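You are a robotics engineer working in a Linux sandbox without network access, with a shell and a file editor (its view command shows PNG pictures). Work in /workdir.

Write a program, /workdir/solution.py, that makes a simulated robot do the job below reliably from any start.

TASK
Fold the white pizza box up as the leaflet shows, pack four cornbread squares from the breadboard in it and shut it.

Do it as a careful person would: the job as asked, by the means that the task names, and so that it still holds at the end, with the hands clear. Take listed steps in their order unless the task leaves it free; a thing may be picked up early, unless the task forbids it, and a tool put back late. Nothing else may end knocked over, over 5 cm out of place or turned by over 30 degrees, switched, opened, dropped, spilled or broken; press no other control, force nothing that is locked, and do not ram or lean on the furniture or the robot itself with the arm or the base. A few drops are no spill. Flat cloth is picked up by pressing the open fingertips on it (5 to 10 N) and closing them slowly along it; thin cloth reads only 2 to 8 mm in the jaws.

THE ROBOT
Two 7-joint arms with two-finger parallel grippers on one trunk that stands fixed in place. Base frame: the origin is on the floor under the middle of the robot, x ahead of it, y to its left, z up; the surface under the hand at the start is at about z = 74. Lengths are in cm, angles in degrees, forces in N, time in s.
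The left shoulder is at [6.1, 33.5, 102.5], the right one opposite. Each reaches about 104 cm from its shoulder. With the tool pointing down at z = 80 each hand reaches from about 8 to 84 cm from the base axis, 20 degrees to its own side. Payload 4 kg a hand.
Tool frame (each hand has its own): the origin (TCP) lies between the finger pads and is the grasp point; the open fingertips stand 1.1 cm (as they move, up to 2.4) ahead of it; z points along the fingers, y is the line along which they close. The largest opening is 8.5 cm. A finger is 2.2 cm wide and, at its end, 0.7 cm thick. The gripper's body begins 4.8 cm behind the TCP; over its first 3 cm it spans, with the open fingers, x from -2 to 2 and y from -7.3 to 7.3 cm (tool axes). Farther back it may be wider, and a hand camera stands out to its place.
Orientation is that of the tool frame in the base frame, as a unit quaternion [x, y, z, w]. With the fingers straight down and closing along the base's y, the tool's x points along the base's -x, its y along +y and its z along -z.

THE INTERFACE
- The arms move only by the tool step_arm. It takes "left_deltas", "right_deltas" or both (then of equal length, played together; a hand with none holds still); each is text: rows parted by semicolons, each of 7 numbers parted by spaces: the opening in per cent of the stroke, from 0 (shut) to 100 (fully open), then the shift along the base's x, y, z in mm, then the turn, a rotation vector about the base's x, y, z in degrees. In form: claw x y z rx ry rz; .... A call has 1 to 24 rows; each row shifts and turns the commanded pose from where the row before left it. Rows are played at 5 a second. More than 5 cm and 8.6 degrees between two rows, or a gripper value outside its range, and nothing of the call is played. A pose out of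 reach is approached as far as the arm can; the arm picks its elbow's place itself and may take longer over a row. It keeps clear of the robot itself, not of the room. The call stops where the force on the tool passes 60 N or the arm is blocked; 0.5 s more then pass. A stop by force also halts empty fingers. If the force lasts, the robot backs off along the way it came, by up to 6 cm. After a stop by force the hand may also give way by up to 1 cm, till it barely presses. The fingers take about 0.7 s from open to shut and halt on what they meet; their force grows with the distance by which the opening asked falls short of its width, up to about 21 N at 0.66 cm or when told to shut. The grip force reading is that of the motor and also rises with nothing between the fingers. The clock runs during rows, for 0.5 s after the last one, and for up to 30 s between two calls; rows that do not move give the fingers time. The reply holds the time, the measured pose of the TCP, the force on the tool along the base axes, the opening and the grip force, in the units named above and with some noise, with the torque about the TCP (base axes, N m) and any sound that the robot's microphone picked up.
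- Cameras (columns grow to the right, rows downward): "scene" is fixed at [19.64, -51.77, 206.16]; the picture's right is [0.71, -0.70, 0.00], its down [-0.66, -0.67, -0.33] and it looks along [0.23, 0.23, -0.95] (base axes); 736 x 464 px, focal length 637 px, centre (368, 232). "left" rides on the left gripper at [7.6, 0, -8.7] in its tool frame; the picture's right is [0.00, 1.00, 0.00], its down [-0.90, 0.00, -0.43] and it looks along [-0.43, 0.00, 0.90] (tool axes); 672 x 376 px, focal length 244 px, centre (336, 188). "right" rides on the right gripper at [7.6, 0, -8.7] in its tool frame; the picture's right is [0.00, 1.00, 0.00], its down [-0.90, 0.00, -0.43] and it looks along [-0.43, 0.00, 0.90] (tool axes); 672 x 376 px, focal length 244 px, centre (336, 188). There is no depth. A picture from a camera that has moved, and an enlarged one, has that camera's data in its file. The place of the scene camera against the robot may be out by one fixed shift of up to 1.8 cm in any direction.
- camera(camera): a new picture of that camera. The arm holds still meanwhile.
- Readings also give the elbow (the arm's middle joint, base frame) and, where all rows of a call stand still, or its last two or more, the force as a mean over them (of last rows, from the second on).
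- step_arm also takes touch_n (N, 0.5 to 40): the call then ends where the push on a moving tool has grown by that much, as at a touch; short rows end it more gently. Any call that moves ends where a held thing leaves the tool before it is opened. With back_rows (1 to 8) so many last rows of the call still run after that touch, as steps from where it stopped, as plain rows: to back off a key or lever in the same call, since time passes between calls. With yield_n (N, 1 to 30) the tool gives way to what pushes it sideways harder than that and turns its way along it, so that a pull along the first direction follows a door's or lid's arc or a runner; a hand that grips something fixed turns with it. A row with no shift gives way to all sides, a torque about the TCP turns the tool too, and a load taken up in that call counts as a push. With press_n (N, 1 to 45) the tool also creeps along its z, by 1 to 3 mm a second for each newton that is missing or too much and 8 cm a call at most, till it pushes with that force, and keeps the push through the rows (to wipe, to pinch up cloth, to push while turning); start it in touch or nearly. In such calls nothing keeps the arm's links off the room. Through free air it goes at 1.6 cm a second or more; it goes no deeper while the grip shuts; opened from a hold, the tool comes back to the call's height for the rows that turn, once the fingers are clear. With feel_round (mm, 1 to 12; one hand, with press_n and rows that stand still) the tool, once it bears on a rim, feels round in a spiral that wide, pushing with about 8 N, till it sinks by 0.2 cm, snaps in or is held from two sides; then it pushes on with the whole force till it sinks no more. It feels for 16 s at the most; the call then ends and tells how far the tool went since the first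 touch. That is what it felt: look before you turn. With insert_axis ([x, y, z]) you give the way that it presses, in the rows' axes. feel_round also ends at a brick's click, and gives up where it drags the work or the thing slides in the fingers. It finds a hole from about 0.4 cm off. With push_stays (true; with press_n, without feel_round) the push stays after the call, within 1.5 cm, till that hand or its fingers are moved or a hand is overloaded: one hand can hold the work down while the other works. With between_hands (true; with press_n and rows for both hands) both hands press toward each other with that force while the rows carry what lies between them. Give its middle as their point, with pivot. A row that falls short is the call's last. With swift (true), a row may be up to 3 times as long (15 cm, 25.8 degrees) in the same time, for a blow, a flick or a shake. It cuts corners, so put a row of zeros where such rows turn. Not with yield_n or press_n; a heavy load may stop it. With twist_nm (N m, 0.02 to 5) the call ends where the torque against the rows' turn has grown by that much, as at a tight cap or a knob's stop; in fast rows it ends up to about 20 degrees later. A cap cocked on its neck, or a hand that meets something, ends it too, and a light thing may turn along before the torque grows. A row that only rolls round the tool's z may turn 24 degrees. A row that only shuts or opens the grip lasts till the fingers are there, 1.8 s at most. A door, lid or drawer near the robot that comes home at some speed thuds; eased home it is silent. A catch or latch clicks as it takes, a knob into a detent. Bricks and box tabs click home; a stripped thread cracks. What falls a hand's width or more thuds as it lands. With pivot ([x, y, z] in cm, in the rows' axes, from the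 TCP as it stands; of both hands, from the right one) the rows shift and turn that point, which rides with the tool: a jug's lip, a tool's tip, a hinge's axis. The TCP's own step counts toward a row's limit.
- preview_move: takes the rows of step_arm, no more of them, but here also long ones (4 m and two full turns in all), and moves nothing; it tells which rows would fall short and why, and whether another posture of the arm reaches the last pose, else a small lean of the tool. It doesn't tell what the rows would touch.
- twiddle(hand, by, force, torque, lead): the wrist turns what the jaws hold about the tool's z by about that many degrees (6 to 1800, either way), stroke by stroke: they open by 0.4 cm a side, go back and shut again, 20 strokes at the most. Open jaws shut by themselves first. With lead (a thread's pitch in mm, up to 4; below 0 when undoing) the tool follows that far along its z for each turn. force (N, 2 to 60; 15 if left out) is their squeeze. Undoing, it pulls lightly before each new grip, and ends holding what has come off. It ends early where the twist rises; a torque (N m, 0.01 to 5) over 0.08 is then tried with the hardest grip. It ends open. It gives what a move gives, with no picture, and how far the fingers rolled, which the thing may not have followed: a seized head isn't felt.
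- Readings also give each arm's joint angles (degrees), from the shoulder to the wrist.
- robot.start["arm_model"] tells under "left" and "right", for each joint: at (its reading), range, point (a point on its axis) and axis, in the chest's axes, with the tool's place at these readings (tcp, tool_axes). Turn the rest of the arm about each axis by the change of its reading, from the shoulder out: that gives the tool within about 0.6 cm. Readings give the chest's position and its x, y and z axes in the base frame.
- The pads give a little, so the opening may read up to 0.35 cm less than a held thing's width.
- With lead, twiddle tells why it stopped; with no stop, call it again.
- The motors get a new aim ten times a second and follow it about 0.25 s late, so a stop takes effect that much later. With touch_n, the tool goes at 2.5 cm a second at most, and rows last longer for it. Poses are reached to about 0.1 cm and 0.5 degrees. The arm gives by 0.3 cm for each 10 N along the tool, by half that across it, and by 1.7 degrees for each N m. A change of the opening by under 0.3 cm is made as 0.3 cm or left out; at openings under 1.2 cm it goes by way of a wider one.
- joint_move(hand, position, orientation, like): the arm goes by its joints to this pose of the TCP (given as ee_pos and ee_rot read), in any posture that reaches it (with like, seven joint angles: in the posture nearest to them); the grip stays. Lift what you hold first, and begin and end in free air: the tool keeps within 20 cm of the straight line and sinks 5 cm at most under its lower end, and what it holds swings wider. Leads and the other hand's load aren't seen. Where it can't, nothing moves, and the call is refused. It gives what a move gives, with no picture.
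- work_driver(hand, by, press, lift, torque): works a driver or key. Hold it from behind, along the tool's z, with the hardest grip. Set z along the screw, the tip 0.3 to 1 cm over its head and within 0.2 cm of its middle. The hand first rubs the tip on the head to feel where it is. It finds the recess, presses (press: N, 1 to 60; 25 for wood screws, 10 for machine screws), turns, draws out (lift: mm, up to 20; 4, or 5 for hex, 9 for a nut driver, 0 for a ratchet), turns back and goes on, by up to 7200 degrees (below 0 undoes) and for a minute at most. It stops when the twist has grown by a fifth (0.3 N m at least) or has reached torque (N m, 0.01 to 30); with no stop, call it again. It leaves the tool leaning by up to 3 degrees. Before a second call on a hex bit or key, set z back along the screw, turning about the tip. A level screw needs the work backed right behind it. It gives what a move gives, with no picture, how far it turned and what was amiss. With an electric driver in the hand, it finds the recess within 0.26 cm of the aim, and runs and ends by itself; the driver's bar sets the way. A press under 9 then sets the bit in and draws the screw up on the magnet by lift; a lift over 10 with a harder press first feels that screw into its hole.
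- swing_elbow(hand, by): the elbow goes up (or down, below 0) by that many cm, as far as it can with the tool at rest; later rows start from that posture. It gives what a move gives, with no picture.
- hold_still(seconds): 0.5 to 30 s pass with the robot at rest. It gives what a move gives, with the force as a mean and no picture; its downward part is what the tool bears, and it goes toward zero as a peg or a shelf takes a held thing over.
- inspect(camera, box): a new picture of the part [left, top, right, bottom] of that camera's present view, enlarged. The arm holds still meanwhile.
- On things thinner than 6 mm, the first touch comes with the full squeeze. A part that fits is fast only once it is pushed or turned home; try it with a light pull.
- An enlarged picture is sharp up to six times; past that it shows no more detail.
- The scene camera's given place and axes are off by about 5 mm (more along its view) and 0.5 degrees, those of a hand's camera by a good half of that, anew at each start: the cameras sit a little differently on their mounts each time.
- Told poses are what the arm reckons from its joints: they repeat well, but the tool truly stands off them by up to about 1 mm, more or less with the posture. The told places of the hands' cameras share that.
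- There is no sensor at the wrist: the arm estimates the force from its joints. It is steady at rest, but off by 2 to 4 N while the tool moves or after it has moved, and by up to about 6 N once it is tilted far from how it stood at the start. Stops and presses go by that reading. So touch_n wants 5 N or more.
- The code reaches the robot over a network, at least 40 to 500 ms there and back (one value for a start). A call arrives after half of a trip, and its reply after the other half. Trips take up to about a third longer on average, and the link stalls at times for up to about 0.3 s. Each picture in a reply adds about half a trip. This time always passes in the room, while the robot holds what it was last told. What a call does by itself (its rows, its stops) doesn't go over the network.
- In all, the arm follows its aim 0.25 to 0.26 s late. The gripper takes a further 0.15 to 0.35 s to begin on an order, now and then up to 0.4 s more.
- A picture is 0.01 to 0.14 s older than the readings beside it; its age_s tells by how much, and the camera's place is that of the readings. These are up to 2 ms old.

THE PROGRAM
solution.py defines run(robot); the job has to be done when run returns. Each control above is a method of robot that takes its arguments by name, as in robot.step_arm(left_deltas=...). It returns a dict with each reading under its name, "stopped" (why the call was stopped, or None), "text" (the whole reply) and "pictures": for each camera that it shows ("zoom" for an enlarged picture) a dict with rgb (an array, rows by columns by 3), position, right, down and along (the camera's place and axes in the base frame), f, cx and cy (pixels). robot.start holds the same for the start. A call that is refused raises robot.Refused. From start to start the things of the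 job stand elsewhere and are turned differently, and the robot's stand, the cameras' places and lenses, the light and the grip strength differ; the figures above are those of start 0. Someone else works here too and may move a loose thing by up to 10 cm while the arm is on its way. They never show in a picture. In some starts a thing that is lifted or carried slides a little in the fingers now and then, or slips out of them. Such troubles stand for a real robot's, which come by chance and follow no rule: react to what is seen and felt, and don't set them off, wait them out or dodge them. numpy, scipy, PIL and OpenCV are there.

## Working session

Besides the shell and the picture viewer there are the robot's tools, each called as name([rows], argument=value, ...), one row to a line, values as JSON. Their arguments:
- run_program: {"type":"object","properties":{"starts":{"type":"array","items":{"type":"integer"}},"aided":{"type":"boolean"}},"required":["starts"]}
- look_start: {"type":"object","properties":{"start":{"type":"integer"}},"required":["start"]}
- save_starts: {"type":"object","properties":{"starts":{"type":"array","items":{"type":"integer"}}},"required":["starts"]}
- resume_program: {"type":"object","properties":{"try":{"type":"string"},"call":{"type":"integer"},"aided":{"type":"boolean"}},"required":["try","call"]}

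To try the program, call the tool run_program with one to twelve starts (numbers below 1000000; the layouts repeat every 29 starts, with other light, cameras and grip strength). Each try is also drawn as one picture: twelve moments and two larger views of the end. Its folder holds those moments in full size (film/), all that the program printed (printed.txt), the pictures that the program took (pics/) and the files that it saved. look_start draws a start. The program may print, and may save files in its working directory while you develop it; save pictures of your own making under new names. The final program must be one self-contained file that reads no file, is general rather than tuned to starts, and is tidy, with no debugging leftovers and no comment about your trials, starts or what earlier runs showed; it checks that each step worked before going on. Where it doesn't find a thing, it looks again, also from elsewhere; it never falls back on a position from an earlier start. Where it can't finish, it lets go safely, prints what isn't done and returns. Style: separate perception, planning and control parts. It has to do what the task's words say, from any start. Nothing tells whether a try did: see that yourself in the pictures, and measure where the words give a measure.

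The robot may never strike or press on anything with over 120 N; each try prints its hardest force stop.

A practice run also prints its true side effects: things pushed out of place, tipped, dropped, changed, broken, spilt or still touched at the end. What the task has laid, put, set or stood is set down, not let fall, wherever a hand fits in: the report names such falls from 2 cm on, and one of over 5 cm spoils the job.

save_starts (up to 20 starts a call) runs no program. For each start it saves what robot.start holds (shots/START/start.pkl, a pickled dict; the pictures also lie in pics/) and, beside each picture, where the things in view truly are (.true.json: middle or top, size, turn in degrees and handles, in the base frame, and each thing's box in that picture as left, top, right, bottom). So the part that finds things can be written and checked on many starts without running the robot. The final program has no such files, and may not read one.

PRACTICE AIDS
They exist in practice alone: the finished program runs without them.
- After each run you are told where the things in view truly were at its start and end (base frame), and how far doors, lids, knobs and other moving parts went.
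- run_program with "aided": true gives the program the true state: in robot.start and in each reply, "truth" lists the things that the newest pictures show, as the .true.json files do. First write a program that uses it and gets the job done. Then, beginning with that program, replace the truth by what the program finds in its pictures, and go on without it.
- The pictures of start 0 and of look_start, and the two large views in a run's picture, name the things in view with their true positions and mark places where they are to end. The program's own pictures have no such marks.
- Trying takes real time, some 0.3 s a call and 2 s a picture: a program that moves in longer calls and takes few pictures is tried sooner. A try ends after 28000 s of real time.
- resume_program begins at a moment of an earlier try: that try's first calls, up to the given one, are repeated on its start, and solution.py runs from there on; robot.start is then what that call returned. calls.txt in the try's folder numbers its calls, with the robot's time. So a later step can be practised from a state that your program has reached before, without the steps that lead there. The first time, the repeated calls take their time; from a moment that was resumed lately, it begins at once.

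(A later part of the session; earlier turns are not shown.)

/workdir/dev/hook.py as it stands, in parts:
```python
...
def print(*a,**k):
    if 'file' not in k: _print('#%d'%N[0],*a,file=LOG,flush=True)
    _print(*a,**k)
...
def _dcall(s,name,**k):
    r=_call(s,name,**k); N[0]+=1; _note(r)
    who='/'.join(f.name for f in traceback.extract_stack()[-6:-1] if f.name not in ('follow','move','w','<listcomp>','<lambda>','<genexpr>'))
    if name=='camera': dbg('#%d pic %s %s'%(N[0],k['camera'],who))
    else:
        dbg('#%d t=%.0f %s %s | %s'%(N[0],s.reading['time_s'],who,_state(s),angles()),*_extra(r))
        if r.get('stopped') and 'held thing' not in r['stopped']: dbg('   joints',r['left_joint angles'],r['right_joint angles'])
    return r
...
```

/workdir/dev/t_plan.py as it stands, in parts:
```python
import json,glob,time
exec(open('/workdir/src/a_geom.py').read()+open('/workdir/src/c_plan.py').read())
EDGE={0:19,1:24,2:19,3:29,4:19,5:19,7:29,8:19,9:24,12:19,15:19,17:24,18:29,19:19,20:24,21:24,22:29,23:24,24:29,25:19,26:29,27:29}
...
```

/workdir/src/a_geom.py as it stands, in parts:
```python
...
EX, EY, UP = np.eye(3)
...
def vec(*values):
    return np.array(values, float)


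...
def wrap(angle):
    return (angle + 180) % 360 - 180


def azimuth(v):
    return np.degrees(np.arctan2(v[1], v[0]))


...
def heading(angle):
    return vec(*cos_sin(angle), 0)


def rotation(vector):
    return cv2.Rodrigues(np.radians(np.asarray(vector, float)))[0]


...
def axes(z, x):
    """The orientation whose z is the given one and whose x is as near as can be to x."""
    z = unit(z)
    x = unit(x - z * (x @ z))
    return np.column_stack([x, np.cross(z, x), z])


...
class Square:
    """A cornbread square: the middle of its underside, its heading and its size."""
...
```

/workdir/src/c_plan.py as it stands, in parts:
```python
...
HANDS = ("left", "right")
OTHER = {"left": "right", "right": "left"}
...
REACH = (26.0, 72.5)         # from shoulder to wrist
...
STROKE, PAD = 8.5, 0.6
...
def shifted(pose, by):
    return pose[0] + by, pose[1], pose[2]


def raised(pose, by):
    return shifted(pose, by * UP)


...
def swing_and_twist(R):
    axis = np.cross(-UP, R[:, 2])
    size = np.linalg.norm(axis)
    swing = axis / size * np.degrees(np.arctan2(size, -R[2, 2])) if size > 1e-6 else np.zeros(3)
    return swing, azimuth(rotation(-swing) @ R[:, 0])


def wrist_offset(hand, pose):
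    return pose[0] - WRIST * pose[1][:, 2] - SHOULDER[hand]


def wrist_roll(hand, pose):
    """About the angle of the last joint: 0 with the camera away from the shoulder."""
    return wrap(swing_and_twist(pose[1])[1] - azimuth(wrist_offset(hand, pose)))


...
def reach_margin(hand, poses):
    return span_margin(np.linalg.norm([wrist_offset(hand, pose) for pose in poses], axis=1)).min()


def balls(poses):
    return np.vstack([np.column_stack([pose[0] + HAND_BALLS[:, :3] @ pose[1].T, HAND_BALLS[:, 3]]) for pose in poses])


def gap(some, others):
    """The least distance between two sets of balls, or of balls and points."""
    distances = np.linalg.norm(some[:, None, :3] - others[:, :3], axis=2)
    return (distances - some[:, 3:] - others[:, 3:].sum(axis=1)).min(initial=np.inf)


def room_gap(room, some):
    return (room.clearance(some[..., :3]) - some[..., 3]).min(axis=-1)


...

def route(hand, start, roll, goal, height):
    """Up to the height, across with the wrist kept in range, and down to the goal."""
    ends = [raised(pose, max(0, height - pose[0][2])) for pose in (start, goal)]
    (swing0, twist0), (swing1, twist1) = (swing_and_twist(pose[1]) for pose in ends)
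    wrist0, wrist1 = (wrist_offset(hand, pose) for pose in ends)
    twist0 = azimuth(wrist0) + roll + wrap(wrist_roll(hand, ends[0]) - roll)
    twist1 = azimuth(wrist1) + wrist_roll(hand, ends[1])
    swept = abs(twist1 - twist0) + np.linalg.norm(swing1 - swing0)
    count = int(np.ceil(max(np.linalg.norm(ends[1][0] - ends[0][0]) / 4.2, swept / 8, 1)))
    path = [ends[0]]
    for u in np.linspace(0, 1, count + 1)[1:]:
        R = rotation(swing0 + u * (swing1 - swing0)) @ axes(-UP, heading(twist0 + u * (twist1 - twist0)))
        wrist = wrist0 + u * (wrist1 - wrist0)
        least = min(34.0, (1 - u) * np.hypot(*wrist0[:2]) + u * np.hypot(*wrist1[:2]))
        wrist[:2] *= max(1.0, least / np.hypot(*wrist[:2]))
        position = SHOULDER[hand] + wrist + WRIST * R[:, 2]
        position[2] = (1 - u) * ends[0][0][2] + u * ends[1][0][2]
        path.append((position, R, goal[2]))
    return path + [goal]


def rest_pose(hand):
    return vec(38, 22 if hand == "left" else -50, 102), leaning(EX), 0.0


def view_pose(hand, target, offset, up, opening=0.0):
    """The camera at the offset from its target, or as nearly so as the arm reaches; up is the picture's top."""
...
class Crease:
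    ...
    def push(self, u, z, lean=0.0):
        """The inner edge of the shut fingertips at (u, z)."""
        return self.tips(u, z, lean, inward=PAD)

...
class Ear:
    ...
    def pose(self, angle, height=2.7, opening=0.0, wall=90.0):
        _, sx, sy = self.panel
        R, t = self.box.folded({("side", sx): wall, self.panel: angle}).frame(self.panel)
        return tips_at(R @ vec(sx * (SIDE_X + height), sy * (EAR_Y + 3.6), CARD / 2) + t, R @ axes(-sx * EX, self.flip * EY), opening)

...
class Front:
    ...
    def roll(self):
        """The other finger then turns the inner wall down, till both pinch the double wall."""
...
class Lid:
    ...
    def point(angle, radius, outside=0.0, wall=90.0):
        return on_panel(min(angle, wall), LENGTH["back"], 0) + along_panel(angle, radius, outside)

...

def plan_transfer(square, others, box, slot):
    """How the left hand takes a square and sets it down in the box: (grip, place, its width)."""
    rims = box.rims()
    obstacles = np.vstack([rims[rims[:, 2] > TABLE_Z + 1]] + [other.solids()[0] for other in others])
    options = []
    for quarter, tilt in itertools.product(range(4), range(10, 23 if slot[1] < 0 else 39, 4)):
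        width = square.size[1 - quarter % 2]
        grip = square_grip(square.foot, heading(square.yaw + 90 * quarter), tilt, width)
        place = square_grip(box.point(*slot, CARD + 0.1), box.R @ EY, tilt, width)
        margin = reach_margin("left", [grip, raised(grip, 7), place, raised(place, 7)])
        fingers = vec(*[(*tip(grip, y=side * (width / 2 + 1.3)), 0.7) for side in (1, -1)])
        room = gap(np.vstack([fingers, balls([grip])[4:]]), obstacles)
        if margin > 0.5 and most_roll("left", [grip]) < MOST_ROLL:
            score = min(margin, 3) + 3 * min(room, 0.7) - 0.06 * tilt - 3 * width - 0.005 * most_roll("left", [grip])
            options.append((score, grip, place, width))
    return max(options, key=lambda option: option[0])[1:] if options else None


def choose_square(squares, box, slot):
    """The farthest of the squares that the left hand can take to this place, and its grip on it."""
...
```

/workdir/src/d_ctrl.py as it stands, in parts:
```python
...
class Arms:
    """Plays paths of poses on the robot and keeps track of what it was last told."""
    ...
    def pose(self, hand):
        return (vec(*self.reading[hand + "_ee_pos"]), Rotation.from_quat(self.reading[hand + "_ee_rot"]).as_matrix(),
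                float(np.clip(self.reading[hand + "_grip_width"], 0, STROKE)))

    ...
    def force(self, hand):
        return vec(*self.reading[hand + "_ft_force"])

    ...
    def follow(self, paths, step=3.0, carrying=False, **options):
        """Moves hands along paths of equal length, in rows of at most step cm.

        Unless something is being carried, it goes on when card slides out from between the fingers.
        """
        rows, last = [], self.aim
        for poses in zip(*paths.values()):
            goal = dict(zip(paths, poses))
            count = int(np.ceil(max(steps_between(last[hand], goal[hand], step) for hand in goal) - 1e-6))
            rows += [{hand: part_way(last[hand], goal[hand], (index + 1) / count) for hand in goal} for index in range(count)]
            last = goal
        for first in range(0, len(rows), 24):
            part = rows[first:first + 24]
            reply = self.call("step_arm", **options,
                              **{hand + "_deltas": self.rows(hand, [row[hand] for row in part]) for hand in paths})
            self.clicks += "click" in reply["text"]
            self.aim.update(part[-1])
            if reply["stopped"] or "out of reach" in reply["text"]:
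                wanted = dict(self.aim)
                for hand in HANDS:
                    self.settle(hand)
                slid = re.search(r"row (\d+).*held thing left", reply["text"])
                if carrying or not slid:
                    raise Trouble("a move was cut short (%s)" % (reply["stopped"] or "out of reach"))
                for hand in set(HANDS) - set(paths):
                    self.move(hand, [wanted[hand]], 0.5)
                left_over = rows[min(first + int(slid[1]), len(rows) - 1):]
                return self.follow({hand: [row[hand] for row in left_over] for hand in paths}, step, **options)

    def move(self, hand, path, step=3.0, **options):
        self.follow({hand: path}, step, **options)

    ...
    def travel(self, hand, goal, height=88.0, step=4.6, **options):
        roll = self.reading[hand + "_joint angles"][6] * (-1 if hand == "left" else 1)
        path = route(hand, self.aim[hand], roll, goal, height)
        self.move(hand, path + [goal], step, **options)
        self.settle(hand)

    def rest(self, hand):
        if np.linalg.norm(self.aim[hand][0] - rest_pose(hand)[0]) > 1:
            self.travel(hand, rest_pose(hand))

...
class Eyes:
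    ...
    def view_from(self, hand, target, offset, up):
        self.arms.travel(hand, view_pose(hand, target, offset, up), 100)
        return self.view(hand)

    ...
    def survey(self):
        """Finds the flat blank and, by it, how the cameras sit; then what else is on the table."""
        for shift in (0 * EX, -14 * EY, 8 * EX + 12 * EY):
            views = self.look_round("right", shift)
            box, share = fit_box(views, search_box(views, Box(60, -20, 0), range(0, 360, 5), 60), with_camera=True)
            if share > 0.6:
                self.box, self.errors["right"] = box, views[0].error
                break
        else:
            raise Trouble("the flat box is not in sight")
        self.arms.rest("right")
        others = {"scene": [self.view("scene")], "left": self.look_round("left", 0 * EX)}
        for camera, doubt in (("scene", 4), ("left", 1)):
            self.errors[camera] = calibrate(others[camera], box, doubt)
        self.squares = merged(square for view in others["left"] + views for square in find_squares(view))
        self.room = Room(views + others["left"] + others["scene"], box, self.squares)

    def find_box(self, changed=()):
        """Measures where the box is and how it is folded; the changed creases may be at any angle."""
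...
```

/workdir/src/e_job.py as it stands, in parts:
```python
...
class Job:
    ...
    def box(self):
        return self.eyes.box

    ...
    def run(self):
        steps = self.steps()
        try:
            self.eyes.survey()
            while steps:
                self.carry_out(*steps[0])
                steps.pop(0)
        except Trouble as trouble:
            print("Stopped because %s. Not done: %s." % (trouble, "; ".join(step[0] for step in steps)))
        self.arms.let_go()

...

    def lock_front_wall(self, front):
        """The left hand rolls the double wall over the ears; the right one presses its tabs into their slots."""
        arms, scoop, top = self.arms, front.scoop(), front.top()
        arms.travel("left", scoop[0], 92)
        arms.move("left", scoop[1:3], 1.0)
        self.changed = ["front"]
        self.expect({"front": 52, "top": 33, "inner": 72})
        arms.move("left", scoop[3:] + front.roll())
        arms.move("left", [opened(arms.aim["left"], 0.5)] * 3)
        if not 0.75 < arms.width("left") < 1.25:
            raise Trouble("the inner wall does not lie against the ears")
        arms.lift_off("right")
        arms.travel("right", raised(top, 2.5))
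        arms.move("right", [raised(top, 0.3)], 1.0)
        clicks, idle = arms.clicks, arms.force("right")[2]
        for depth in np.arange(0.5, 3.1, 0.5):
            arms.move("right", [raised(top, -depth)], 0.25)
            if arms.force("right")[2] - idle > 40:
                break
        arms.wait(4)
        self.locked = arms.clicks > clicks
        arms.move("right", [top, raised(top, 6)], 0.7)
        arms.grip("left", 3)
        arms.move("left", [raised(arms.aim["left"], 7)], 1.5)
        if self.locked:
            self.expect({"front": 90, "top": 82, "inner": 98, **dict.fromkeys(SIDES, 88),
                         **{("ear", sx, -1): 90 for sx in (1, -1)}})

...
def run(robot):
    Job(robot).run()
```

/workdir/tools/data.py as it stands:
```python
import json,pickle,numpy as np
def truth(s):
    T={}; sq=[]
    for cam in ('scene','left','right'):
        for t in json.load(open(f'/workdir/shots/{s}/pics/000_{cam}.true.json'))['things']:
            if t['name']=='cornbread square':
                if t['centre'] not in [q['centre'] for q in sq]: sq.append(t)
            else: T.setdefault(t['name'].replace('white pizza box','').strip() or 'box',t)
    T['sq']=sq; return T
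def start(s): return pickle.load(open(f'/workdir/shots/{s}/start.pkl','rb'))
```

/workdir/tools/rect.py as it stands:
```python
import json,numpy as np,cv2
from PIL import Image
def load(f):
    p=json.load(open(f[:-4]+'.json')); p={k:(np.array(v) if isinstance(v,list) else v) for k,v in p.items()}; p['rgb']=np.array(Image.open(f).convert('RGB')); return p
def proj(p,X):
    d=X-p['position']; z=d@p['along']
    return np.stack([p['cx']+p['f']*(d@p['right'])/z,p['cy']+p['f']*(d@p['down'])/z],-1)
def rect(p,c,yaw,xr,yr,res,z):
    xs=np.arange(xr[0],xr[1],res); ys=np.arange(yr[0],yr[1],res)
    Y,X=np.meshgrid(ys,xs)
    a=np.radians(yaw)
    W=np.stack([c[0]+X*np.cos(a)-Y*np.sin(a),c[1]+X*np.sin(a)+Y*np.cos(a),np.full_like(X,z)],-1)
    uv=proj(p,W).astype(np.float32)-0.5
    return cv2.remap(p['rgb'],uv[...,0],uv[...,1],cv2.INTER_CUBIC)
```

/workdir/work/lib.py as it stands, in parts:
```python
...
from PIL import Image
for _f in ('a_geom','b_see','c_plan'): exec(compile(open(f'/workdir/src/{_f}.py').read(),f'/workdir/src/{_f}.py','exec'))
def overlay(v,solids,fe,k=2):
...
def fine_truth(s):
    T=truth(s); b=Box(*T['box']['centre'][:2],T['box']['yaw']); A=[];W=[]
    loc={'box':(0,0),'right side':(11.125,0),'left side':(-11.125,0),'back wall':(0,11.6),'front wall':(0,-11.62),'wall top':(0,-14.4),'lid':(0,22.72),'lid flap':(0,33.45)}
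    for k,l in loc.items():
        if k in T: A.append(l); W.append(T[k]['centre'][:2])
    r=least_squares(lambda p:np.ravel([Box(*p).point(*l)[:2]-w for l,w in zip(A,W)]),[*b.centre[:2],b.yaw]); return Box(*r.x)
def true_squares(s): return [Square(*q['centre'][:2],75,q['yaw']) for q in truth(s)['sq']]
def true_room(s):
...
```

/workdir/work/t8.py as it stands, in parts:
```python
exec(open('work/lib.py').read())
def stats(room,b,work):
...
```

```bash
cd /workdir; cat > work/mock.py <<'E'
exec(open('work/lib.py').read())
for _f in ('d_ctrl','e_job'): exec(compile(open(f'/workdir/src/{_f}.py').read(),f'/workdir/src/{_f}.py','exec'))
import pickle,traceback
class Robot:
    class Refused(Exception): pass
    def __init__(s,n):
        st=pickle.load(open(f'shots/{n}/start.pkl','rb')); s.t=0; s.worst={}; s.job=None
        s.p={h:(vec(*st[h+'_ee_pos']),Rotation.from_quat(st[h+'_ee_rot']).as_matrix(),8.5) for h in HANDS}; s.roll={h:wrist_roll(h,s.p[h]) for h in HANDS}; s.start=s.reply()
    def reply(s):
        r=dict(stopped=None,text='',time_s=s.t); names=[f.name for f in traceback.extract_stack()]
        if 'lock_front_wall' in names: r['text']='click'
        for h in HANDS:
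            p=s.p[h]; w=p[2]
            if w<0.3 and 'travel' not in names: w=0.3
            if 'lock_front_wall' in names and abs(w-0.5)<1e-3: w=0.92
            if 'transfer' in names and 4.1<w<4.4: w=4.48
            r.update({h+'_ee_pos':p[0],h+'_ee_rot':Rotation.from_matrix(p[1]).as_quat(),h+'_grip_width':w,h+'_ft_force':[0,0,0],h+'_joint angles':[0]*6+[s.roll[h]*(-1 if h=='left' else 1)]})
        return r
    def note(s,k,v,who):
        if v<s.worst.get((k,who),99): s.worst[k,who]=v
    def step_arm(s,left_deltas=None,right_deltas=None,**o):
        rows={h:[vec(*map(float,r.split())) for r in d.split(';')] for h,d in (('left',left_deltas),('right',right_deltas)) if d}
        who='/'.join([f.name for f in traceback.extract_stack() if f.name not in ('<module>','run','carry_out','follow','move','call','step_arm','<lambda>')][-3:])
        for i in range(len(next(iter(rows.values())))):
            for h in rows:
                r=rows[h][i]; assert np.linalg.norm(r[1:4])<=50 and np.linalg.norm(r[4:])<=8.6 and 0<=r[0]<=100,(who,r)
                p=s.p[h]; s.p[h]=p=(p[0]+r[1:4]/10,rotation(r[4:])@p[1],r[0]*STROKE/100); s.roll[h]+=wrap(wrist_roll(h,p)-s.roll[h])
                s.note('reach',reach_margin(h,[p]),who); s.note('roll',(165-abs(s.roll[h]))/10,who)
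                if s.job and s.job.eyes.room and s.t>20: s.note('room',room_gap(s.job.eyes.room,balls([p]))+1,who)
                if 'travel' in who and s.job and s.job.box:
                    rims=s.job.box.rims(); s.note('box',gap(balls([p]),rims[rims[:,2]>75]),who)
            s.note('gap',gap(balls([s.p['left']]),balls([s.p['right']])),who); s.t+=0.2
        s.t+=0.7; return s.reply()
    def hold_still(s,seconds): s.t+=seconds; return s.reply()
    def camera(s,camera): s.t+=0.3; return dict(pictures={camera:None})
def play(n):
    G=globals(); r=Robot(n); j=r.job=Job(r); tb=fine_truth(n); loose=true_squares(n); packed=[]
    class FakeView:
        error=np.zeros(6)
        def __init__(s,*a): pass
    G.update(View=FakeView,search_box=lambda *a:tb,fit_box=lambda *a,**k:(tb,1),calibrate=lambda *a:np.zeros(6),find_squares=lambda v:loose+packed,wood_instead=lambda *a:0,refit_box=lambda v,b,c:(b,1))
    room=true_room.__wrapped__(n) if 0 else ROOMS[n]; G['Room']=lambda *a:room
    Job.find_edge=lambda s,h,c,p:(s.arms.move(h,[c.push(c.length,0)]),15)[1]
    Arms.press=lambda s,h,p,f,b:s.move(h,[p])
    def transfer(s,slot):
        q,_=choose_square(loose,s.box,slot); _tr(s,slot); loose.remove(q); packed.append(Square(*s.box.point(*slot),s.box.yaw))
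    Job.transfer=transfer; j.run()
    print(n,'t=%.0f'%r.t,*['\n   %s %.1f %s'%(k[0],v,k[1]) for k,v in sorted(r.worst.items()) if v<0.5])
_tr=Job.transfer
ns=list(map(int,sys.argv[1:])) or range(29); ROOMS={n:true_room(n) for n in ns}
for n in ns: play(n)
E
time python3 work/mock.py 1 3 2>&1 | tail -40
```

```text
1 t=821 
   box 0.4 fold_front/lock_front_wall/travel 
   gap -2.2 fold_front/lock_front_wall/travel 
   gap 0.5 play/fold_ears 
   roll -0.6 look_round/rest/travel 
   roll 0.3 look_round/view_from/travel 
   room -2.7 pack/transfer/transfer
3 t=831 
   box 0.4 fold_front/lock_front_wall/travel 
   gap -2.5 fold_front/lock_front_wall/travel 
   gap 0.5 play/fold_ears 
   roll -0.4 look_round/rest/travel 
   roll 0.5 look_round/view_from/travel 
   room -2.7 pack/transfer/transfer
real	0m44.059s
user	0m36.587s
sys	0m5.804s
```

```bash
cd /workdir; sed -i "s|s.note('gap',gap(balls(\[s.p\['left'\]\]),balls(\[s.p\['right'\]\])),who)|s.note('gap',gap(balls([s.p['left']]),balls([s.p['right']])),who+'+'+'+'.join(rows)); os.environ.get('V') and os.environ['V'] in who and print(who[-20:],*rows,np.round(s.p[h][0]),round(s.roll[h]),round(gap(balls([s.p['left']]),balls([s.p['right']])),1))|; s|^import pickle,traceback|import pickle,traceback,os|" work/mock.py; V=lock_front_wall/travel python3 work/mock.py 1 | awk 'NR%2==0' | cut -c14-
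```

```text
/travel left [45. -7. 92.] 49 10.8
/travel left [47. -8. 92.] 42 12.1
/travel left [49. -7. 92.] 35 13.6
/travel left [51. -7. 92.] 26 14.3
/travel left [52. -5. 92.] 17 16.2
/travel left [52. -5. 84.] 17 17.2
/travel right [ 51. -29.  88.] 125 10.1
/travel right [ 48. -25.  88.] 114 5.9
/travel right [ 46. -22.  88.] 101 3.0
/travel right [ 45. -18.  88.] 84 1.5
/travel right [ 46. -13.  88.] 64 -2.2
/travel right [ 40. -11.  88.] 42 4.0
/travel right [ 40. -11.  84.] 42 3.6
ld_front/lock_front_wall/travel 
ay/fold_ears+right 
ook_round/view_from/travel 
```

```bash
cd /workdir; python3 - <<'E'
p='src/e_job.py'; s=open(p).read()
s=s.replace('''        arms.travel("right", raised(top, 2.5))
        arms.move("right", [raised(top, 0.3)], 1.0)
''','''        arms.move("right", [raised(top, 3)])
        arms.move("right", [raised(top, 0.3)], 1.0)
''')
open(p,'w').write(s)
p='work/mock.py'; s=open(p).read()
s=s.replace("if v<0.5])","if v<0 and 'look_round' not in k[1] and not (k[0]=='room' and 'transfer/transfer' in k[1])])").replace("'\\n   %s %.1f %s'%(k[0],v,k[1])","'| %s %.1f %s'%(k[0],v,k[1].replace('play/',''))")
open(p,'w').write(s)
E
(python3 work/mock.py $(seq 0 2 28) > work/m0.txt 2>&1 &  python3 work/mock.py $(seq 1 2 28) > work/m1.txt 2>&1; wait); cat work/m0.txt work/m1.txt | cut -c1-330
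```

```text
0 t=912 | reach -1.5 find_packed/view_from/travel | reach -1.9 fold_ears/pinch/grip | reach -0.3 fold_ears | reach -1.9 fold_ears/lower | reach -0.8 fold_ears/travel | reach -0.3 fold_front/lift_front_wall | reach -0.5 fold_front/lock_front_wall
2 t=847
4 t=843 | gap -7.0 fold/hold_down/travel+left
6 t=818
8 t=824 | room -0.4 shut | room -1.2 shut/travel
10 t=806
12 t=825 | reach -1.3 shut/travel
14 t=829 | gap -3.2 fold/hold_down/travel+left | reach -1.1 find_packed/view_from/travel
16 t=828
18 t=823
20 t=812 | reach -0.3 find_packed/view_from/travel
22 t=846 | gap -1.3 raise_first_side/fold/travel+right
24 t=917 | gap -1.8 find_box/rest/travel+left | gap -0.4 raise_first_side/fold/push_over+right | reach -1.5 find_packed/view_from/travel
26 t=809 | gap -1.3 find_box/rest/travel+left | gap -5.6 fold/hold_down/travel+left | reach -0.2 find_packed/view_from/travel
28 t=833
1 t=820
3 t=830
5 t=831
7 t=808 | reach -0.2 find_packed/view_from/travel
9 t=817 | gap -4.1 find_box/rest/travel+left | gap -7.5 fold/hold_down/travel+left
11 t=843
13 t=824
15 t=824
17 t=847 | reach -1.5 find_packed/view_from/travel
19 t=816 | gap -3.7 fold/hold_down/travel+left
21 t=822 | gap -0.3 find_box/rest/travel+left | gap -4.4 fold/hold_down/travel+left
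23 t=831
25 t=842
27 t=844
```

```bash
cd /workdir; python3 - <<'E'
p='src/c_plan.py'; s=open(p).read()
a=s.index("def route(hand, start"); b=s.index("def rest_pose(")
s=s[:a]+'''def within_reach(hand, pose):
    wrist = wrist_offset(hand, pose)
    level = np.hypot(*wrist[:2])
    allowed = np.clip(level, REACH[0] + 2, np.sqrt((REACH[1] - 1) ** 2 - wrist[2] ** 2))
    return shifted(pose, (allowed / level - 1) * wrist * (1, 1, 0))


def route(hand, start, roll, goal, height, other):
    """Up to the height, across with the wrist kept in range and clear of the other hand, and down to the goal."""
    ends = [raised(pose, max(0, height - pose[0][2])) for pose in (start, goal)]
    (swing0, twist0), (swing1, twist1) = (swing_and_twist(pose[1]) for pose in ends)
    twist0 = azimuth(wrist_offset(hand, start)) + roll + wrap(wrist_roll(hand, start) - roll)
    twist1 = azimuth(wrist_offset(hand, goal)) + wrist_roll(hand, goal)
    swept = abs(twist1 - twist0) + np.linalg.norm(swing1 - swing0)
    count = int(np.ceil(max(np.linalg.norm(ends[1][0] - ends[0][0]) / 4.2, swept / 8, 1)))
    options = []
    for bow in sorted(itertools.product(range(-24, 25, 8), repeat=2), key=np.linalg.norm):
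        path = [within_reach(hand, (ends[0][0] + u * (ends[1][0] - ends[0][0]) + np.sin(np.pi * u) * vec(*bow, 0),
                                    rotation(swing0 + u * (swing1 - swing0)) @ axes(-UP, heading(twist0 + u * (twist1 - twist0))),
                                    goal[2] if u else start[2]))
                for u in np.linspace(0, 1, count + 1)]
        options.append((gap(balls(path), balls([other])) - 0.05 * np.linalg.norm(bow), path))
        if options[-1][0] > min(3, gap(balls(ends), balls([other])) - 0.7):
            break
    return max(options, key=lambda option: option[0])[1] + [goal]


'''+s[b:]
open(p,'w').write(s)
p='src/d_ctrl.py'; s=open(p).read()
s=s.replace("path = route(hand, self.aim[hand], roll, goal, height)","path = route(hand, self.aim[hand], roll, goal, height, self.aim[OTHER[hand]])")
s=s.replace("view_pose(hand, target, offset, up), 100)","view_pose(hand, target, offset, up), 92)")
s=s.replace('''others["scene"], box, self.squares)
''','''others["scene"], box, self.squares)
        self.arms.rest("left")
''')
open(p,'w').write(s)
E
(python3 work/mock.py 0 4 12 14 22 24 26 > work/m0.txt 2>&1 &  python3 work/mock.py 1 7 9 17 19 21 > work/m1.txt 2>&1; wait); cat work/m0.txt work/m1.txt | cut -c1-330
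```

```text
0 t=904 | reach -1.9 fold_ears/pinch/grip | reach -0.3 fold_ears | reach -1.9 fold_ears/lower | reach -0.8 fold_ears/travel | reach -0.3 fold_front/lift_front_wall | reach -0.5 fold_front/lock_front_wall
4 t=837
12 t=821 | reach -0.3 shut/travel
14 t=825
22 t=844
24 t=908 | gap -0.4 raise_first_side/fold/push_over+right
26 t=801
1 t=815
7 t=799
9 t=814
17 t=839
19 t=811
21 t=817
```

```bash
cd /workdir; ./mkdev
```

```text
(no output)
```

run_program(starts=[1,3], aided=true)

```text
start 1: the program ran to its end; ended at 230 s after 118 calls; force stops 0; side effects: none; picture: runs/045_start1/film.png
truly, at the start (base frame, cm): white pizza box middle [60.8, -18.3, 74.1], turned 166.0 degrees; cornbread square middle [68.2, 7.6, 76.5], turned 90.0 degrees; white pizza box inside top [60.7, -18.4, 74.3], turned 166.0 degrees; cornbread square middle [59.3, 15.9, 76.5], turned 91.0 degrees; cornbread square middle [59.0, 7.9, 76.5], turned 87.0 degrees; cornbread square middle [68.5, 15.6, 76.5], turned 85.0 degrees; white pizza box right side middle [50.0, -15.6, 74.1], turned to 0.0 degrees (shut 90.0, open 0.0); white pizza box right back ear middle [47.2, -26.8, 74.1], turned to 0.0 degrees (shut 90.0, open 0.0); white pizza box back wall middle [57.9, -29.5, 74.1], turned to -0.0 degrees (shut 90.0, open 0.0); white pizza box right front ear middle [52.9, -4.2, 74.1], turned to -0.0 degrees (shut 90.0, open 0.0); white pizza box front wall middle [63.6, -7.0, 74.1], turned to -0.0 degrees (shut 90.0, open 0.0); white pizza box right lid wing middle [45.3, -38.2, 74.1], turned to 0.0 degrees (shut 90.0, open 0.0); napkin middle [60.7, 32.2, 75.8], its own corners [[64.8, 34.4, 74.1], [70.3, 28.4, 74.1], [62.2, 23.3, 74.1], [49.6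, 41.0, 74.1]], 29% lying open; white pizza box wall top middle [64.3, -4.3, 74.1], turned to -0.0 degrees (shut 90.0, open 0.0); white pizza box left side middle [71.5, -21.0, 74.1], turned to 0.0 degrees (shut 90.0, open 0.0); white pizza box lid middle [55.2, -40.3, 74.1], turned to 0.0 degrees (shut 90.0, open 0.0)
truly, at the end (base frame, cm): white pizza box middle [60.9, -18.3, 74.2], turned 167.0 degrees; cornbread square middle [68.2, 7.6, 76.5], turned 90.0 degrees; white pizza box inside top [60.9, -18.4, 74.3], turned 167.0 degrees; cornbread square middle [59.3, 15.9, 76.5], turned 91.0 degrees; cornbread square middle [59.0, 7.9, 76.5], turned 87.0 degrees; cornbread square middle [68.5, 15.6, 76.5], turned 85.0 degrees; white pizza box right lid wing middle [45.7, -38.3, 74.2], turned to 0.0 degrees (shut 90.0, open 0.0); white pizza box lid flap middle [53.2, -50.7, 74.2], turned to 0.0 degrees (shut 90.0, open 0.0); white pizza box lid middle [55.6, -40.4, 74.1], turned to -0.0 degrees (shut 90.0, open 0.0); white pizza box right back ear middle [49.2, -27.3, 76.5], turned to -7.6 degrees (shut 90.0, open 0.0); napkin middle [60.7, 32.2, 75.8], its own corners [[64.8, 34.4, 74.1], [70.3, 28.4, 74.1], [62.2, 23.3, 74.1], [49.6, 41.0, 74.1]], 29% lying open; breadboard middle [63.7, 11.8, 74.5], turned 88.0 degrees; white pizza box left lid wing middle [65.4, -43.0, 74.2], turned to 0.0 degrees (shut 90.0, open 0.0); white pizza box back wall middle [58.2, -29.6, 74.2], turned to 0.0 degrees (shut 90.0, open 0.0); white pizza box right front ear middle [54.6, -4.7, 76.5], turned to -7.6 degrees (shut 90.0, open 0.0); green t-shirt middle [62.2, -70.9, 77.0], its own corners (two of the hem, then the upper outer ends) [[63.3, -74.1, 74.9], [64.0, -71.5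, 74.1], [70.8, -65.1, 74.1], [52.2, -73.6, 74.2]], the middle of its top edge [60.5, -66.5, 74.2], 21% lying open
truly, parts that move: white pizza box right side turns from 90 (shut) to 0 (open) degrees: 0 at the start, 0 to 143.4 on the way, 84 at the end; white pizza box right back ear turns from 90 (shut) to 0 (open) degrees: 0 at the start, -20.1 to 0 on the way, -7.6 at the end; white pizza box back wall turns from 90 (shut) to 0 (open) degrees: -0 at the start, -0 to -0 on the way, 0 at the end; white pizza box right front ear turns from 90 (shut) to 0 (open) degrees: -0 at the start, -20.1 to -0 on the way, -7.6 at the end; white pizza box front wall turns from 90 (shut) to 0 (open) degrees: -0 at the start, -0 to 0.1 on the way, 0 at the end; white pizza box right lid wing turns from 90 (shut) to 0 (open) degrees: 0 at the start, 0 to 0 on the way, 0 at the end; white pizza box wall top turns from 90 (shut) to 0 (open) degrees: -0 at the start, -0 to -0 on the way, -0 at the end; white pizza box left side turns from 90 (shut) to 0 (open) degrees: 0 at the start, 0 to 0 on the way, 0 at the end
Trying again, because the box has been moved.
Trying again, because the box has been moved.
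Trying again, because the box has been moved.
Trying again, because the box has been moved.
Trying again, because the box has been moved.
Trying again, because the box has been moved.
Stopped because the tries ran out. Not done: both side walls stand; the back ears are folded in; the front ears are folded in; the front wall is rolled over and locked; the wings are folded; the flap is folded; the back wall and lid are raised; four squares are packed; the lid is shut.
END t=230 calls=118 real=340

start 3: the program crashed; ended at 225 s after 110 calls; force stops 0; side effects: none; picture: runs/045_start3/film.png
truly, at the start (base frame, cm): white pizza box middle [61.1, -10.9, 74.2], turned 79.0 degrees; cornbread square middle [78.0, 23.6, 76.5], turned -100.0 degrees; white pizza box inside top [61.0, -10.8, 74.3], turned 79.0 degrees; cornbread square middle [76.2, 15.8, 76.5], turned -105.0 degrees; cornbread square middle [85.2, 13.8, 76.5], turned -99.0 degrees; cornbread square middle [87.0, 21.7, 76.5], turned -103.0 degrees; white pizza box left back ear middle [47.6, -19.5, 74.2], turned to -0.0 degrees (shut 90.0, open 0.0); white pizza box left side middle [58.9, -21.8, 74.2], turned to -0.0 degrees (shut 90.0, open 0.0); white pizza box back wall middle [49.7, -8.6, 74.2], turned to -0.1 degrees (shut 90.0, open 0.0); white pizza box left lid wing middle [36.5, -16.2, 74.1], turned to 0.0 degrees (shut 90.0, open 0.0); white pizza box lid middle [38.9, -6.4, 74.1], turned to 0.1 degrees (shut 90.0, open 0.0); white pizza box right back ear middle [52.0, 2.3, 74.2], turned to -0.0 degrees (shut 90.0, open 0.0); white pizza box left front ear middle [70.4, -24.1, 74.2], turned to -0.0 degrees (shut 90.0, open 0.0); white pizza box right side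 middle [63.3, 0.0, 74.2], turned to -0.0 degrees (shut 90.0, open 0.0); white pizza box front wall middle [72.5, -13.2, 74.2], turned to -0.0 degrees (shut 90.0, open 0.0); napkin middle [65.7, 37.2, 75.8], its own corners [[69.8, 39.4, 74.1], [75.3, 33.4, 74.1], [67.2, 28.4, 74.1], [54.6, 46.0, 74.1]], 29% lying open
truly, at the end (base frame, cm): white pizza box middle [61.2, -10.9, 74.2], turned 79.0 degrees; cornbread square middle [78.0, 23.6, 76.5], turned -100.0 degrees; white pizza box inside top [61.0, -10.9, 74.3], turned 79.0 degrees; cornbread square middle [76.2, 15.8, 76.5], turned -105.0 degrees; cornbread square middle [85.2, 13.8, 76.5], turned -99.0 degrees; cornbread square middle [87.0, 21.7, 76.5], turned -103.0 degrees; white pizza box right side middle [63.4, 0.0, 74.2], turned to 0.0 degrees (shut 90.0, open 0.0); white pizza box right back ear middle [52.0, 2.2, 74.2], turned to 0.0 degrees (shut 90.0, open 0.0); white pizza box back wall middle [49.8, -8.7, 74.2], turned to 0.0 degrees (shut 90.0, open 0.0); white pizza box right front ear middle [74.9, -2.4, 74.2], turned to 0.0 degrees (shut 90.0, open 0.0); white pizza box right lid wing middle [40.6, 3.5, 74.2], turned to 0.0 degrees (shut 90.0, open 0.0); white pizza box front wall middle [72.6, -13.2, 74.2], turned to 0.0 degrees (shut 90.0, open 0.0); white pizza box lid middle [38.9, -6.5, 74.2], turned to -0.0 degrees (shut 90.0, open 0.0); white pizza box left side middle [59.5, -19.6, 76.6], turned to 85.1 degrees (shut 90.0, open 0.0); white pizza box wall top middle [75.3, -13.8, 74.2], turned to -0.0 degrees (shut 90.0, open 0.0); white pizza box left back ear middle [48.1, -17.9, 76.5], turned to -11.0 degrees (shut 90.0, open 0.0)
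truly, parts that move: white pizza box left back ear turns from 90 (shut) to 0 (open) degrees: -0 at the start, -25.3 to -0 on the way, -11 at the end; white pizza box left side turns from 90 (shut) to 0 (open) degrees: -0 at the start, -0 to 145.3 on the way, 85.1 at the end; white pizza box back wall turns from 90 (shut) to 0 (open) degrees: -0.1 at the start, -0.1 to 0 on the way, 0 at the end; white pizza box left lid wing turns from 90 (shut) to 0 (open) degrees: 0 at the start, 0 to 0 on the way, 0 at the end; white pizza box lid turns from 90 (shut) to 0 (open) degrees: 0.1 at the start, -0 to 0.1 on the way, -0 at the end; white pizza box right back ear turns from 90 (shut) to 0 (open) degrees: -0 at the start, -0 to -0 on the way, 0 at the end; white pizza box left front ear turns from 90 (shut) to 0 (open) degrees: -0 at the start, -25.4 to -0 on the way, -11 at the end; white pizza box right side turns from 90 (shut) to 0 (open) degrees: -0 at the start, -0 to -0 on the way, 0 at the end
Trying again, because the box has been moved.
Trying again, because the box has been moved.
Trying again, because the box has been moved.
Trying again, because a move was cut short (out of reach).
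Stopped because a move was cut short (out of reach). Not done: both side walls stand; the back ears are folded in; the front ears are folded in; the front wall is rolled over and locked; the wings are folded; the flap is folded; the back wall and lid are raised; four squares are packed; the lid is shut.
Traceback (most recent call last):
  File "solution.py", line 1634, in run
    j.run(); print('END t=%.0f calls=%d real=%.0f'%(j.arms.reading['time_s'],N[0],time.time()-T0))
    ~~~~~^^
  File "solution.py", line 1244, in run
    self.arms.let_go()
    ~~~~~~~~~~~~~~~~^^
  File "solution.py", line 1106, in let_go
    self.move(hand, [backed(raised(self.aim[hand], 0.5), 1), backed(raised(self.aim[hand], 1), 7)], 1.0)
    ~~~~~~~~~^^^^^^^^^^^^^^^^^^^^^^^^^^^^^^^^^^^^^^^^^^^^^^^^^^^^^^^^^^^^^^^^^^^^^^^^^^^^^^^^^^^^^^^^^^^
  File "solution.py", line 1056, in move
    self.follow({hand: path}, step, **options)
    ~~~~~~~~~~~^^^^^^^^^^^^^^^^^^^^^^^^^^^^^^^
  File "solution.py", line 1049, in follow
    raise Trouble("a move was cut short (%s)" % (reply["stopped"] or "out of reach"))
<run_path>.Trouble: a move was cut short (out of reach)
```

```bash
cd /workdir; ls runs/045_start1 runs/045_start1/* | head -30 | tr '\n' ' '; f=$(find runs/045_start1 -name log.txt); cut -c1-210 $f | sed -n 18,75p; f=$(find runs/045_start3 -name log.txt); grep -A1 "SEEN\|wood\|FOLD\|PLACE" $f | grep -v "^--\|pic\| t=.* l e" | cut -c1-200; tail -8 $f | cut -c1-420
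```

```text
runs/045_start1/calls.txt runs/045_start1/film.png runs/045_start1/log.txt runs/045_start1/printed.txt runs/045_start1/solution.py runs/045_start1/state_103.pkl runs/045_start1/state_115.pkl runs/045_start1/state_15.pkl runs/045_start1/state_43.pkl runs/045_start1/state_55.pkl runs/045_start1/state_67.pkl runs/045_start1/state_79.pkl runs/045_start1/state_91.pkl  runs/045_start1: calls.txt film film.png log.txt pics printed.txt solution.py state_103.pkl state_115.pkl state_15.pkl state_43.pkl state_55.pkl state_67.pkl state_79.pkl state_91.pkl    squares [(59.0, 8.0, 75.0, 90), (59.1, 16.5, 75.0, 4)] true [(68.2, 7.6, 76.5, 90), (59.3, 15.9, 76.5, 91), (59.0, 7.9, 76.5, 87), (68.5, 15.6, 76.5, 85)]
   squares [] true [(68.2, 7.6, 76.5, 90), (59.3, 15.9, 76.5, 91), (59.0, 7.9, 76.5, 87), (68.5, 15.6, 76.5, 85)]
#15 t=37 survey/rest/travel l e=[-17.1, 12.0, -3.2] F=[1, -1, -1] w=0.00 r e=[-0.0, 0.0, 0.0] F=[-1, 1, -3] w=0.00 | (60.8 -18.3 166) 
#15 SEEN t=37 (60.6 -18.2 166) 
     TRUE (60.8 -18.3 166) 
   FOLD (('side', 1), 150, [9.0, 0.0], [-3.0, -2.0], 46)
#16 t=44 raise_first_side/fold/travel l e=[0.0, -0.0, 0.0] F=[1, -1, 0] w=0.00 r e=[7.4, 35.5, -23.5] F=[0, 1, -2] w=0.00 | (60.8 -18.3 166) 
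#17 t=49 fold/hold_down/travel l e=[25.6, -33.4, -22.0] F=[-3, -1, 1] w=0.00 r e=[0.0, 0.0, 0.0] F=[-1, 1, -3] w=0.00 | (60.8 -18.3 166) 
#18 pic scene fold/hold_down/confirm/view
   wood 0.0
#19 pic left fold/hold_down/confirm/view
   wood 0.0
#20 t=50 fold/hold_down/press l e=[0.0, -3.5, -2.9] F=[-3, 0, 2] w=0.00 r e=[0.0, 0.0, 0.0] F=[-1, 1, -3] w=0.00 | (60.8 -18.3 166) 
#21 t=52 fold/hold_down/press l e=[-0.2, 0.0, -0.4] F=[-2, 0, 11] w=0.00 r e=[-0.0, 0.0, 0.0] F=[-1, 1, -3] w=0.00 | (60.8 -18.3 166) 
#22 t=53 fold/hold_down/press l e=[0.1, -0.2, 0.8] F=[3, -5, 17] w=0.00 r e=[-0.0, 0.0, 0.0] F=[-1, 1, -3] w=0.00 | (60.8 -18.3 166) 
#23 t=54 fold/hold_down/press l e=[0.5, -0.4, 1.5] F=[2, -4, 27] w=0.00 r e=[-0.0, 0.0, 0.1] F=[-1, 1, -3] w=0.00 | (60.8 -18.3 166) 
#24 t=55 fold/hold_down/press l e=[0.7, -0.5, 2.4] F=[5, -3, 28] w=0.00 r e=[-0.0, 0.0, 0.0] F=[-1, 1, -3] w=0.00 | (60.8 -18.3 166) 
#25 pic scene fold/hold_down/confirm/view
   wood 0.0
#26 t=56 fold/lift_edge/find_edge l e=[1.1, -0.3, 2.4] F=[5, -3, 28] w=0.00 r e=[-0.1, 0.2, -1.4] F=[0, 1, -2] w=0.00 | (60.8 -18.3 166) 
#27 t=58 fold/lift_edge/find_edge l e=[1.1, -0.3, 2.4] F=[5, -3, 28] w=0.00 r e=[0.1, -0.1, -0.7] F=[-2, 0, 5] w=0.00 | (60.8 -18.3 166) 
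#28 t=61 fold/lift_edge/find_edge l e=[1.1, -0.3, 2.4] F=[6, -3, 27] w=0.00 r e=[1.8, -0.4, 0.4] F=[-16, 3, 9] w=0.00 | (60.8 -18.3 166) 
#29 t=62 fold/lift_edge/find_edge l e=[1.1, -0.3, 2.4] F=[6, -4, 27] w=0.00 r e=[-0.8, 0.3, 0.4] F=[-20, 4, 10] w=0.00 | (60.8 -18.3 166) 
#30 t=67 raise_first_side/fold/lift_edge l e=[1.2, -0.3, 2.5] F=[5, -3, 26] w=0.00 r e=[1.3, -0.3, 4.5] F=[-12, 4, 9] w=0.00 | (61.0 -18.3 167) rs=58
#31 t=70 raise_first_side/fold/lift_edge l e=[1.2, -0.3, 2.5] F=[5, -2, 27] w=0.00 r e=[-4.9, 1.2, -0.8] F=[0, 1, -2] w=0.00 | (61.0 -18.3 167) rs=28
#32 t=71 raise_first_side/fold/push_over l e=[1.2, -0.3, 2.5] F=[4, -2, 27] w=0.00 r e=[-0.1, -0.1, -2.6] F=[-2, 3, -2] w=0.00 | (61.0 -18.3 167) rs=28
#33 t=74 raise_first_side/fold/push_over l e=[1.2, -0.3, 2.5] F=[4, -2, 27] w=0.00 r e=[3.9, -0.8, 2.9] F=[-6, 0, -2] w=0.00 | (61.0 -18.3 167) rs=65
#34 t=79 raise_first_side/fold/push_over l e=[1.2, -0.3, 2.5] F=[5, -2, 27] w=0.00 r e=[5.2, -1.2, -0.8] F=[-10, 1, 6] w=0.00 | (61.0 -18.3 167) rbe=-11 rfe=-12 rs=141
#35 t=86 carry_out/raise_first_side/fold/push_over/wait l e=[1.2, -0.2, 2.5] F=[4, -2, 27] w=0.00 r e=[-0.1, 0.1, 0.4] F=[-8, 1, 4] w=0.00 | (61.0 -18.3 167) rbe=-20 rfe=-20 rs=143
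#36 t=90 raise_first_side/fold/push_over l e=[1.1, -0.2, 2.5] F=[4, -2, 27] w=0.00 r e=[-3.1, 0.9, 7.2] F=[-1, 2, -2] w=0.00 | (61.0 -18.3 167) rbe=-8 rfe=-8 rs=84
#37 t=93 raise_first_side/fold/lift_off l e=[1.1, -0.3, 3.0] F=[-2, 0, 0] w=0.00 r e=[0.1, 0.1, 0.0] F=[-1, 2, -2] w=0.00 | (60.9 -18.3 167) rbe=-8 rfe=-8 rs=84
#38 t=94 raise_first_side/fold/lift_off l e=[-0.4, 5.1, 6.2] F=[0, -1, 0] w=0.00 r e=[0.1, 0.1, 0.0] F=[-1, 2, -3] w=0.00 | (60.9 -18.3 167) rbe=-8 rfe=-8 rs=84
#39 t=99 find_box/rest/travel l e=[-25.1, 31.4, 18.5] F=[-1, 1, 1] w=0.00 r e=[0.1, 0.1, 0.0] F=[-1, 2, -3] w=0.00 | (60.9 -18.3 167) rbe=-8 rfe=-8 rs=84
#40 t=103 find_box/view_from/travel l e=[0.0, -0.0, 0.0] F=[0, 0, 1] w=0.00 r e=[5.2, -13.3, 20.8] F=[-2, 0, -1] w=0.00 | (60.9 -18.3 167) rbe=-8 rfe=-8 rs=84
#41 pic right carry_out/find_box/view_from/view
#42 t=105 find_box/view_from/travel l e=[0.0, -0.0, -0.0] F=[0, 0, 0] w=0.00 r e=[-6.1, 14.2, -1.6] F=[-2, 2, -3] w=0.00 | (60.9 -18.3 167) rbe=-8 rfe=-8 rs=84
#43 pic right carry_out/find_box/view_from/view
   share 0.96
#43 SEEN t=105 (60.9 -18.2 167) rbe=-7 rfe=-7 rs=85
     TRUE (60.9 -18.3 167) rbe=-8 rfe=-8 rs=84
   FOLD None
   PLACE side_work (48.0 -20.0 180) rbe
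#44 t=112 raise_side/make_room/travel l e=[0.0, -0.0, 0.0] F=[0, 0, 0] w=0.00 r e=[1.4, -0.9, -21.9] F=[1, 2, -4] w=2.60 | (60.9 -18.3 167) rbe=-8 rfe=-8 rs=84
#45 pic scene raise_side/make_room/confirm/view
   wood 0.7
#46 pic right raise_side/make_room/confirm/view
   wood 8.3
#46 Trying again, because the box has been moved.
#47 t=113 run/carry_out/let_go l e=[0.0, -0.0, -0.0] F=[0, 0, 0] w=0.00 r e=[0.0, 0.0, 0.0] F=[1, 2, -4] w=2.60 | (60.9 -18.3 167) rbe=-8 rfe=-8 rs=84
#48 t=114 run/carry_out/let_go l e=[0.0, 0.0, -0.0] F=[0, 0, 0] w=0.00 r e=[0.0, -0.0, 0.0] F=[1, 2, -4] w=2.60 | (60.9 -18.3 167) rbe=-8 rfe=-8 rs=84
#49 t=115 carry_out/let_go/grip l e=[0.0, 0.0, -0.0] F=[0, 0, 0] w=0.00 r e=[0.0, -0.0, -0.0] F=[1, 2, -4] w=4.08 | (60.9 -18.3 167) rbe=-8 rfe=-8 rs=84
#50 t=118 run/carry_out/let_go l e=[0.0, -0.0, -0.0] F=[0, 0, 0] w=0.00 r e=[-0.0, -0.0, 8.0] F=[1, 1, -2] w=4.08 | (60.9 -18.3 167) rbe=-8 rfe=-8 rs=84
#51 t=121 let_go/rest/travel l e=[0.0, -0.0, 0.1] F=[1, 0, 0] w=0.00 r e=[-14.0, -34.1, 11.2] F=[1, 0, -1] w=0.00 | (60.9 -18.3 167) rbe=-8 rfe=-8 rs=84
#52 t=123 find_box/view_from/travel l e=[0.0, -0.0, 0.1] F=[1, 0, -1] w=0.00 r e=[18.8, 20.8, 4.3] F=[1, 2, -2] w=0.00 | (60.9 -18.3 167) rbe=-8 rfe=-8 rs=84
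#53 pic right carry_out/find_box/view_from/view
#54 t=126 find_box/view_from/travel l e=[0.0, 0.0, 0.1] F=[0, 0, 0] w=0.00 r e=[-6.0, 14.1, -1.7] F=[-1, 1, -2] w=0.00 | (60.9 -18.3 167) rbe=-8 rfe=-8 rs=84
#55 pic right carry_out/find_box/view_from/view
   share 0.96
#15 SEEN t=36 (61.2 -11.0 78) 
     TRUE (61.1 -10.9 79) 
   FOLD (('side', -1), 150, [-9.0, -0.0], [4.0, -1.0], 30)
   wood 0.0
   wood 0.0
   wood 0.0
#42 SEEN t=97 (61.2 -11.2 78) lbe=-10 lfe=-11 ls=89
     TRUE (61.1 -11.1 79) lbe=-11 lfe=-11 ls=85
   FOLD (('side', 1), 150, [9.0, 5.0], [-4.0, 8.0], 38)
   FOLD (('side', 1), 150, [9.0, 5.0], [-4.0, 8.0], 38)
   wood 0.8
   wood 0.0
   wood 12.2
#52 Trying again, because the box has been moved.
#62 SEEN t=134 (61.2 -11.1 78) lbe=-10 lfe=-12 ls=89
     TRUE (61.2 -11.0 79) lbe=-11 lfe=-11 ls=85
   FOLD (('side', 1), 150, [9.0, 5.0], [-4.0, 8.0], 38)
   FOLD (('side', 1), 150, [9.0, 5.0], [-4.0, 8.0], 38)
   wood 1.6
   wood 0.0
   wood 6.4
#72 Trying again, because the box has been moved.
#82 SEEN t=173 (61.2 -11.1 78) lbe=-10 lfe=-11 ls=89
     TRUE (61.2 -11.0 79) lbe=-11 lfe=-11 ls=85
   FOLD (('side', 1), 150, [9.0, 5.0], [-4.0, 8.0], 38)
   FOLD (('side', 1), 150, [9.0, 5.0], [-4.0, 8.0], 38)
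   wood 1.4
   wood 0.0
   wood 6.0
#92 Trying again, because the box has been moved.
#102 SEEN t=212 (61.3 -11.0 78) lbe=-10 lfe=-11 ls=89
     TRUE (61.2 -10.9 79) lbe=-11 lfe=-11 ls=85
   FOLD (('side', 1), 150, [9.0, 5.0], [-4.0, 8.0], 38)
   FOLD (('side', 1), 150, [9.0, 5.0], [-4.0, 8.0], 38)
#104 Trying again, because a move was cut short (out of reach).
#105 t=221 run/carry_out/let_go l e=[-0.0, 0.1, 0.0] F=[1, -2, -1] w=0.00 r e=[0.0, 0.0, 0.0] F=[1, 0, 2] w=0.00 | (61.2 -10.9 79) lbe=-11 ls=85
#106 t=222 run/carry_out/let_go l e=[-0.0, 0.1, 0.0] F=[1, -2, -1] w=0.00 r e=[0.0, 0.0, 0.0] F=[1, 0, 1] w=0.00 | (61.2 -10.9 79) lbe=-11 ls=85
#107 t=222 run/carry_out/let_go l e=[-0.0, 0.1, 0.0] F=[1, -2, -1] w=0.00 r e=[0.0, -0.0, -0.0] F=[1, 0, 1] w=0.00 | (61.2 -10.9 79) lbe=-11 ls=85 left hand out of reach, approached as far as the arm can: row 1 (row 1: the arm would meet the other arm; short by 0.7 cm and 0.0 degrees)
#107 Stopped because a move was cut short (out of reach). Not done: both side walls stand; the back ears are folded in; the front ears are folded in; the front wall is rolled over and locked; the wings are folded; the flap is folded; the back wall and lid are raised; four squares are packed; the lid is shut.
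#108 t=223 run/run/let_go l e=[0.0, 0.0, 0.0] F=[1, -2, -1] w=0.00 r e=[0.0, 0.0, 0.0] F=[1, 0, 1] w=0.00 | (61.2 -10.9 79) lbe=-11 ls=85
#109 t=224 run/run/let_go l e=[0.0, 0.0, 0.0] F=[1, -2, -2] w=0.00 r e=[0.0, 0.0, 0.0] F=[1, 0, 1] w=0.00 | (61.2 -10.9 79) lbe=-11 ls=85
#110 t=224 run/run/let_go l e=[0.0, 0.0, 0.0] F=[1, -2, -1] w=0.00 r e=[0.0, 0.0, 0.0] F=[1, 0, 2] w=0.00 | (61.2 -10.9 79) lbe=-11 ls=85 left hand out of reach, approached as far as the arm can: row 1 (row 1: the arm would meet the other arm; short by 0.7 cm and 0.0 degrees)
```

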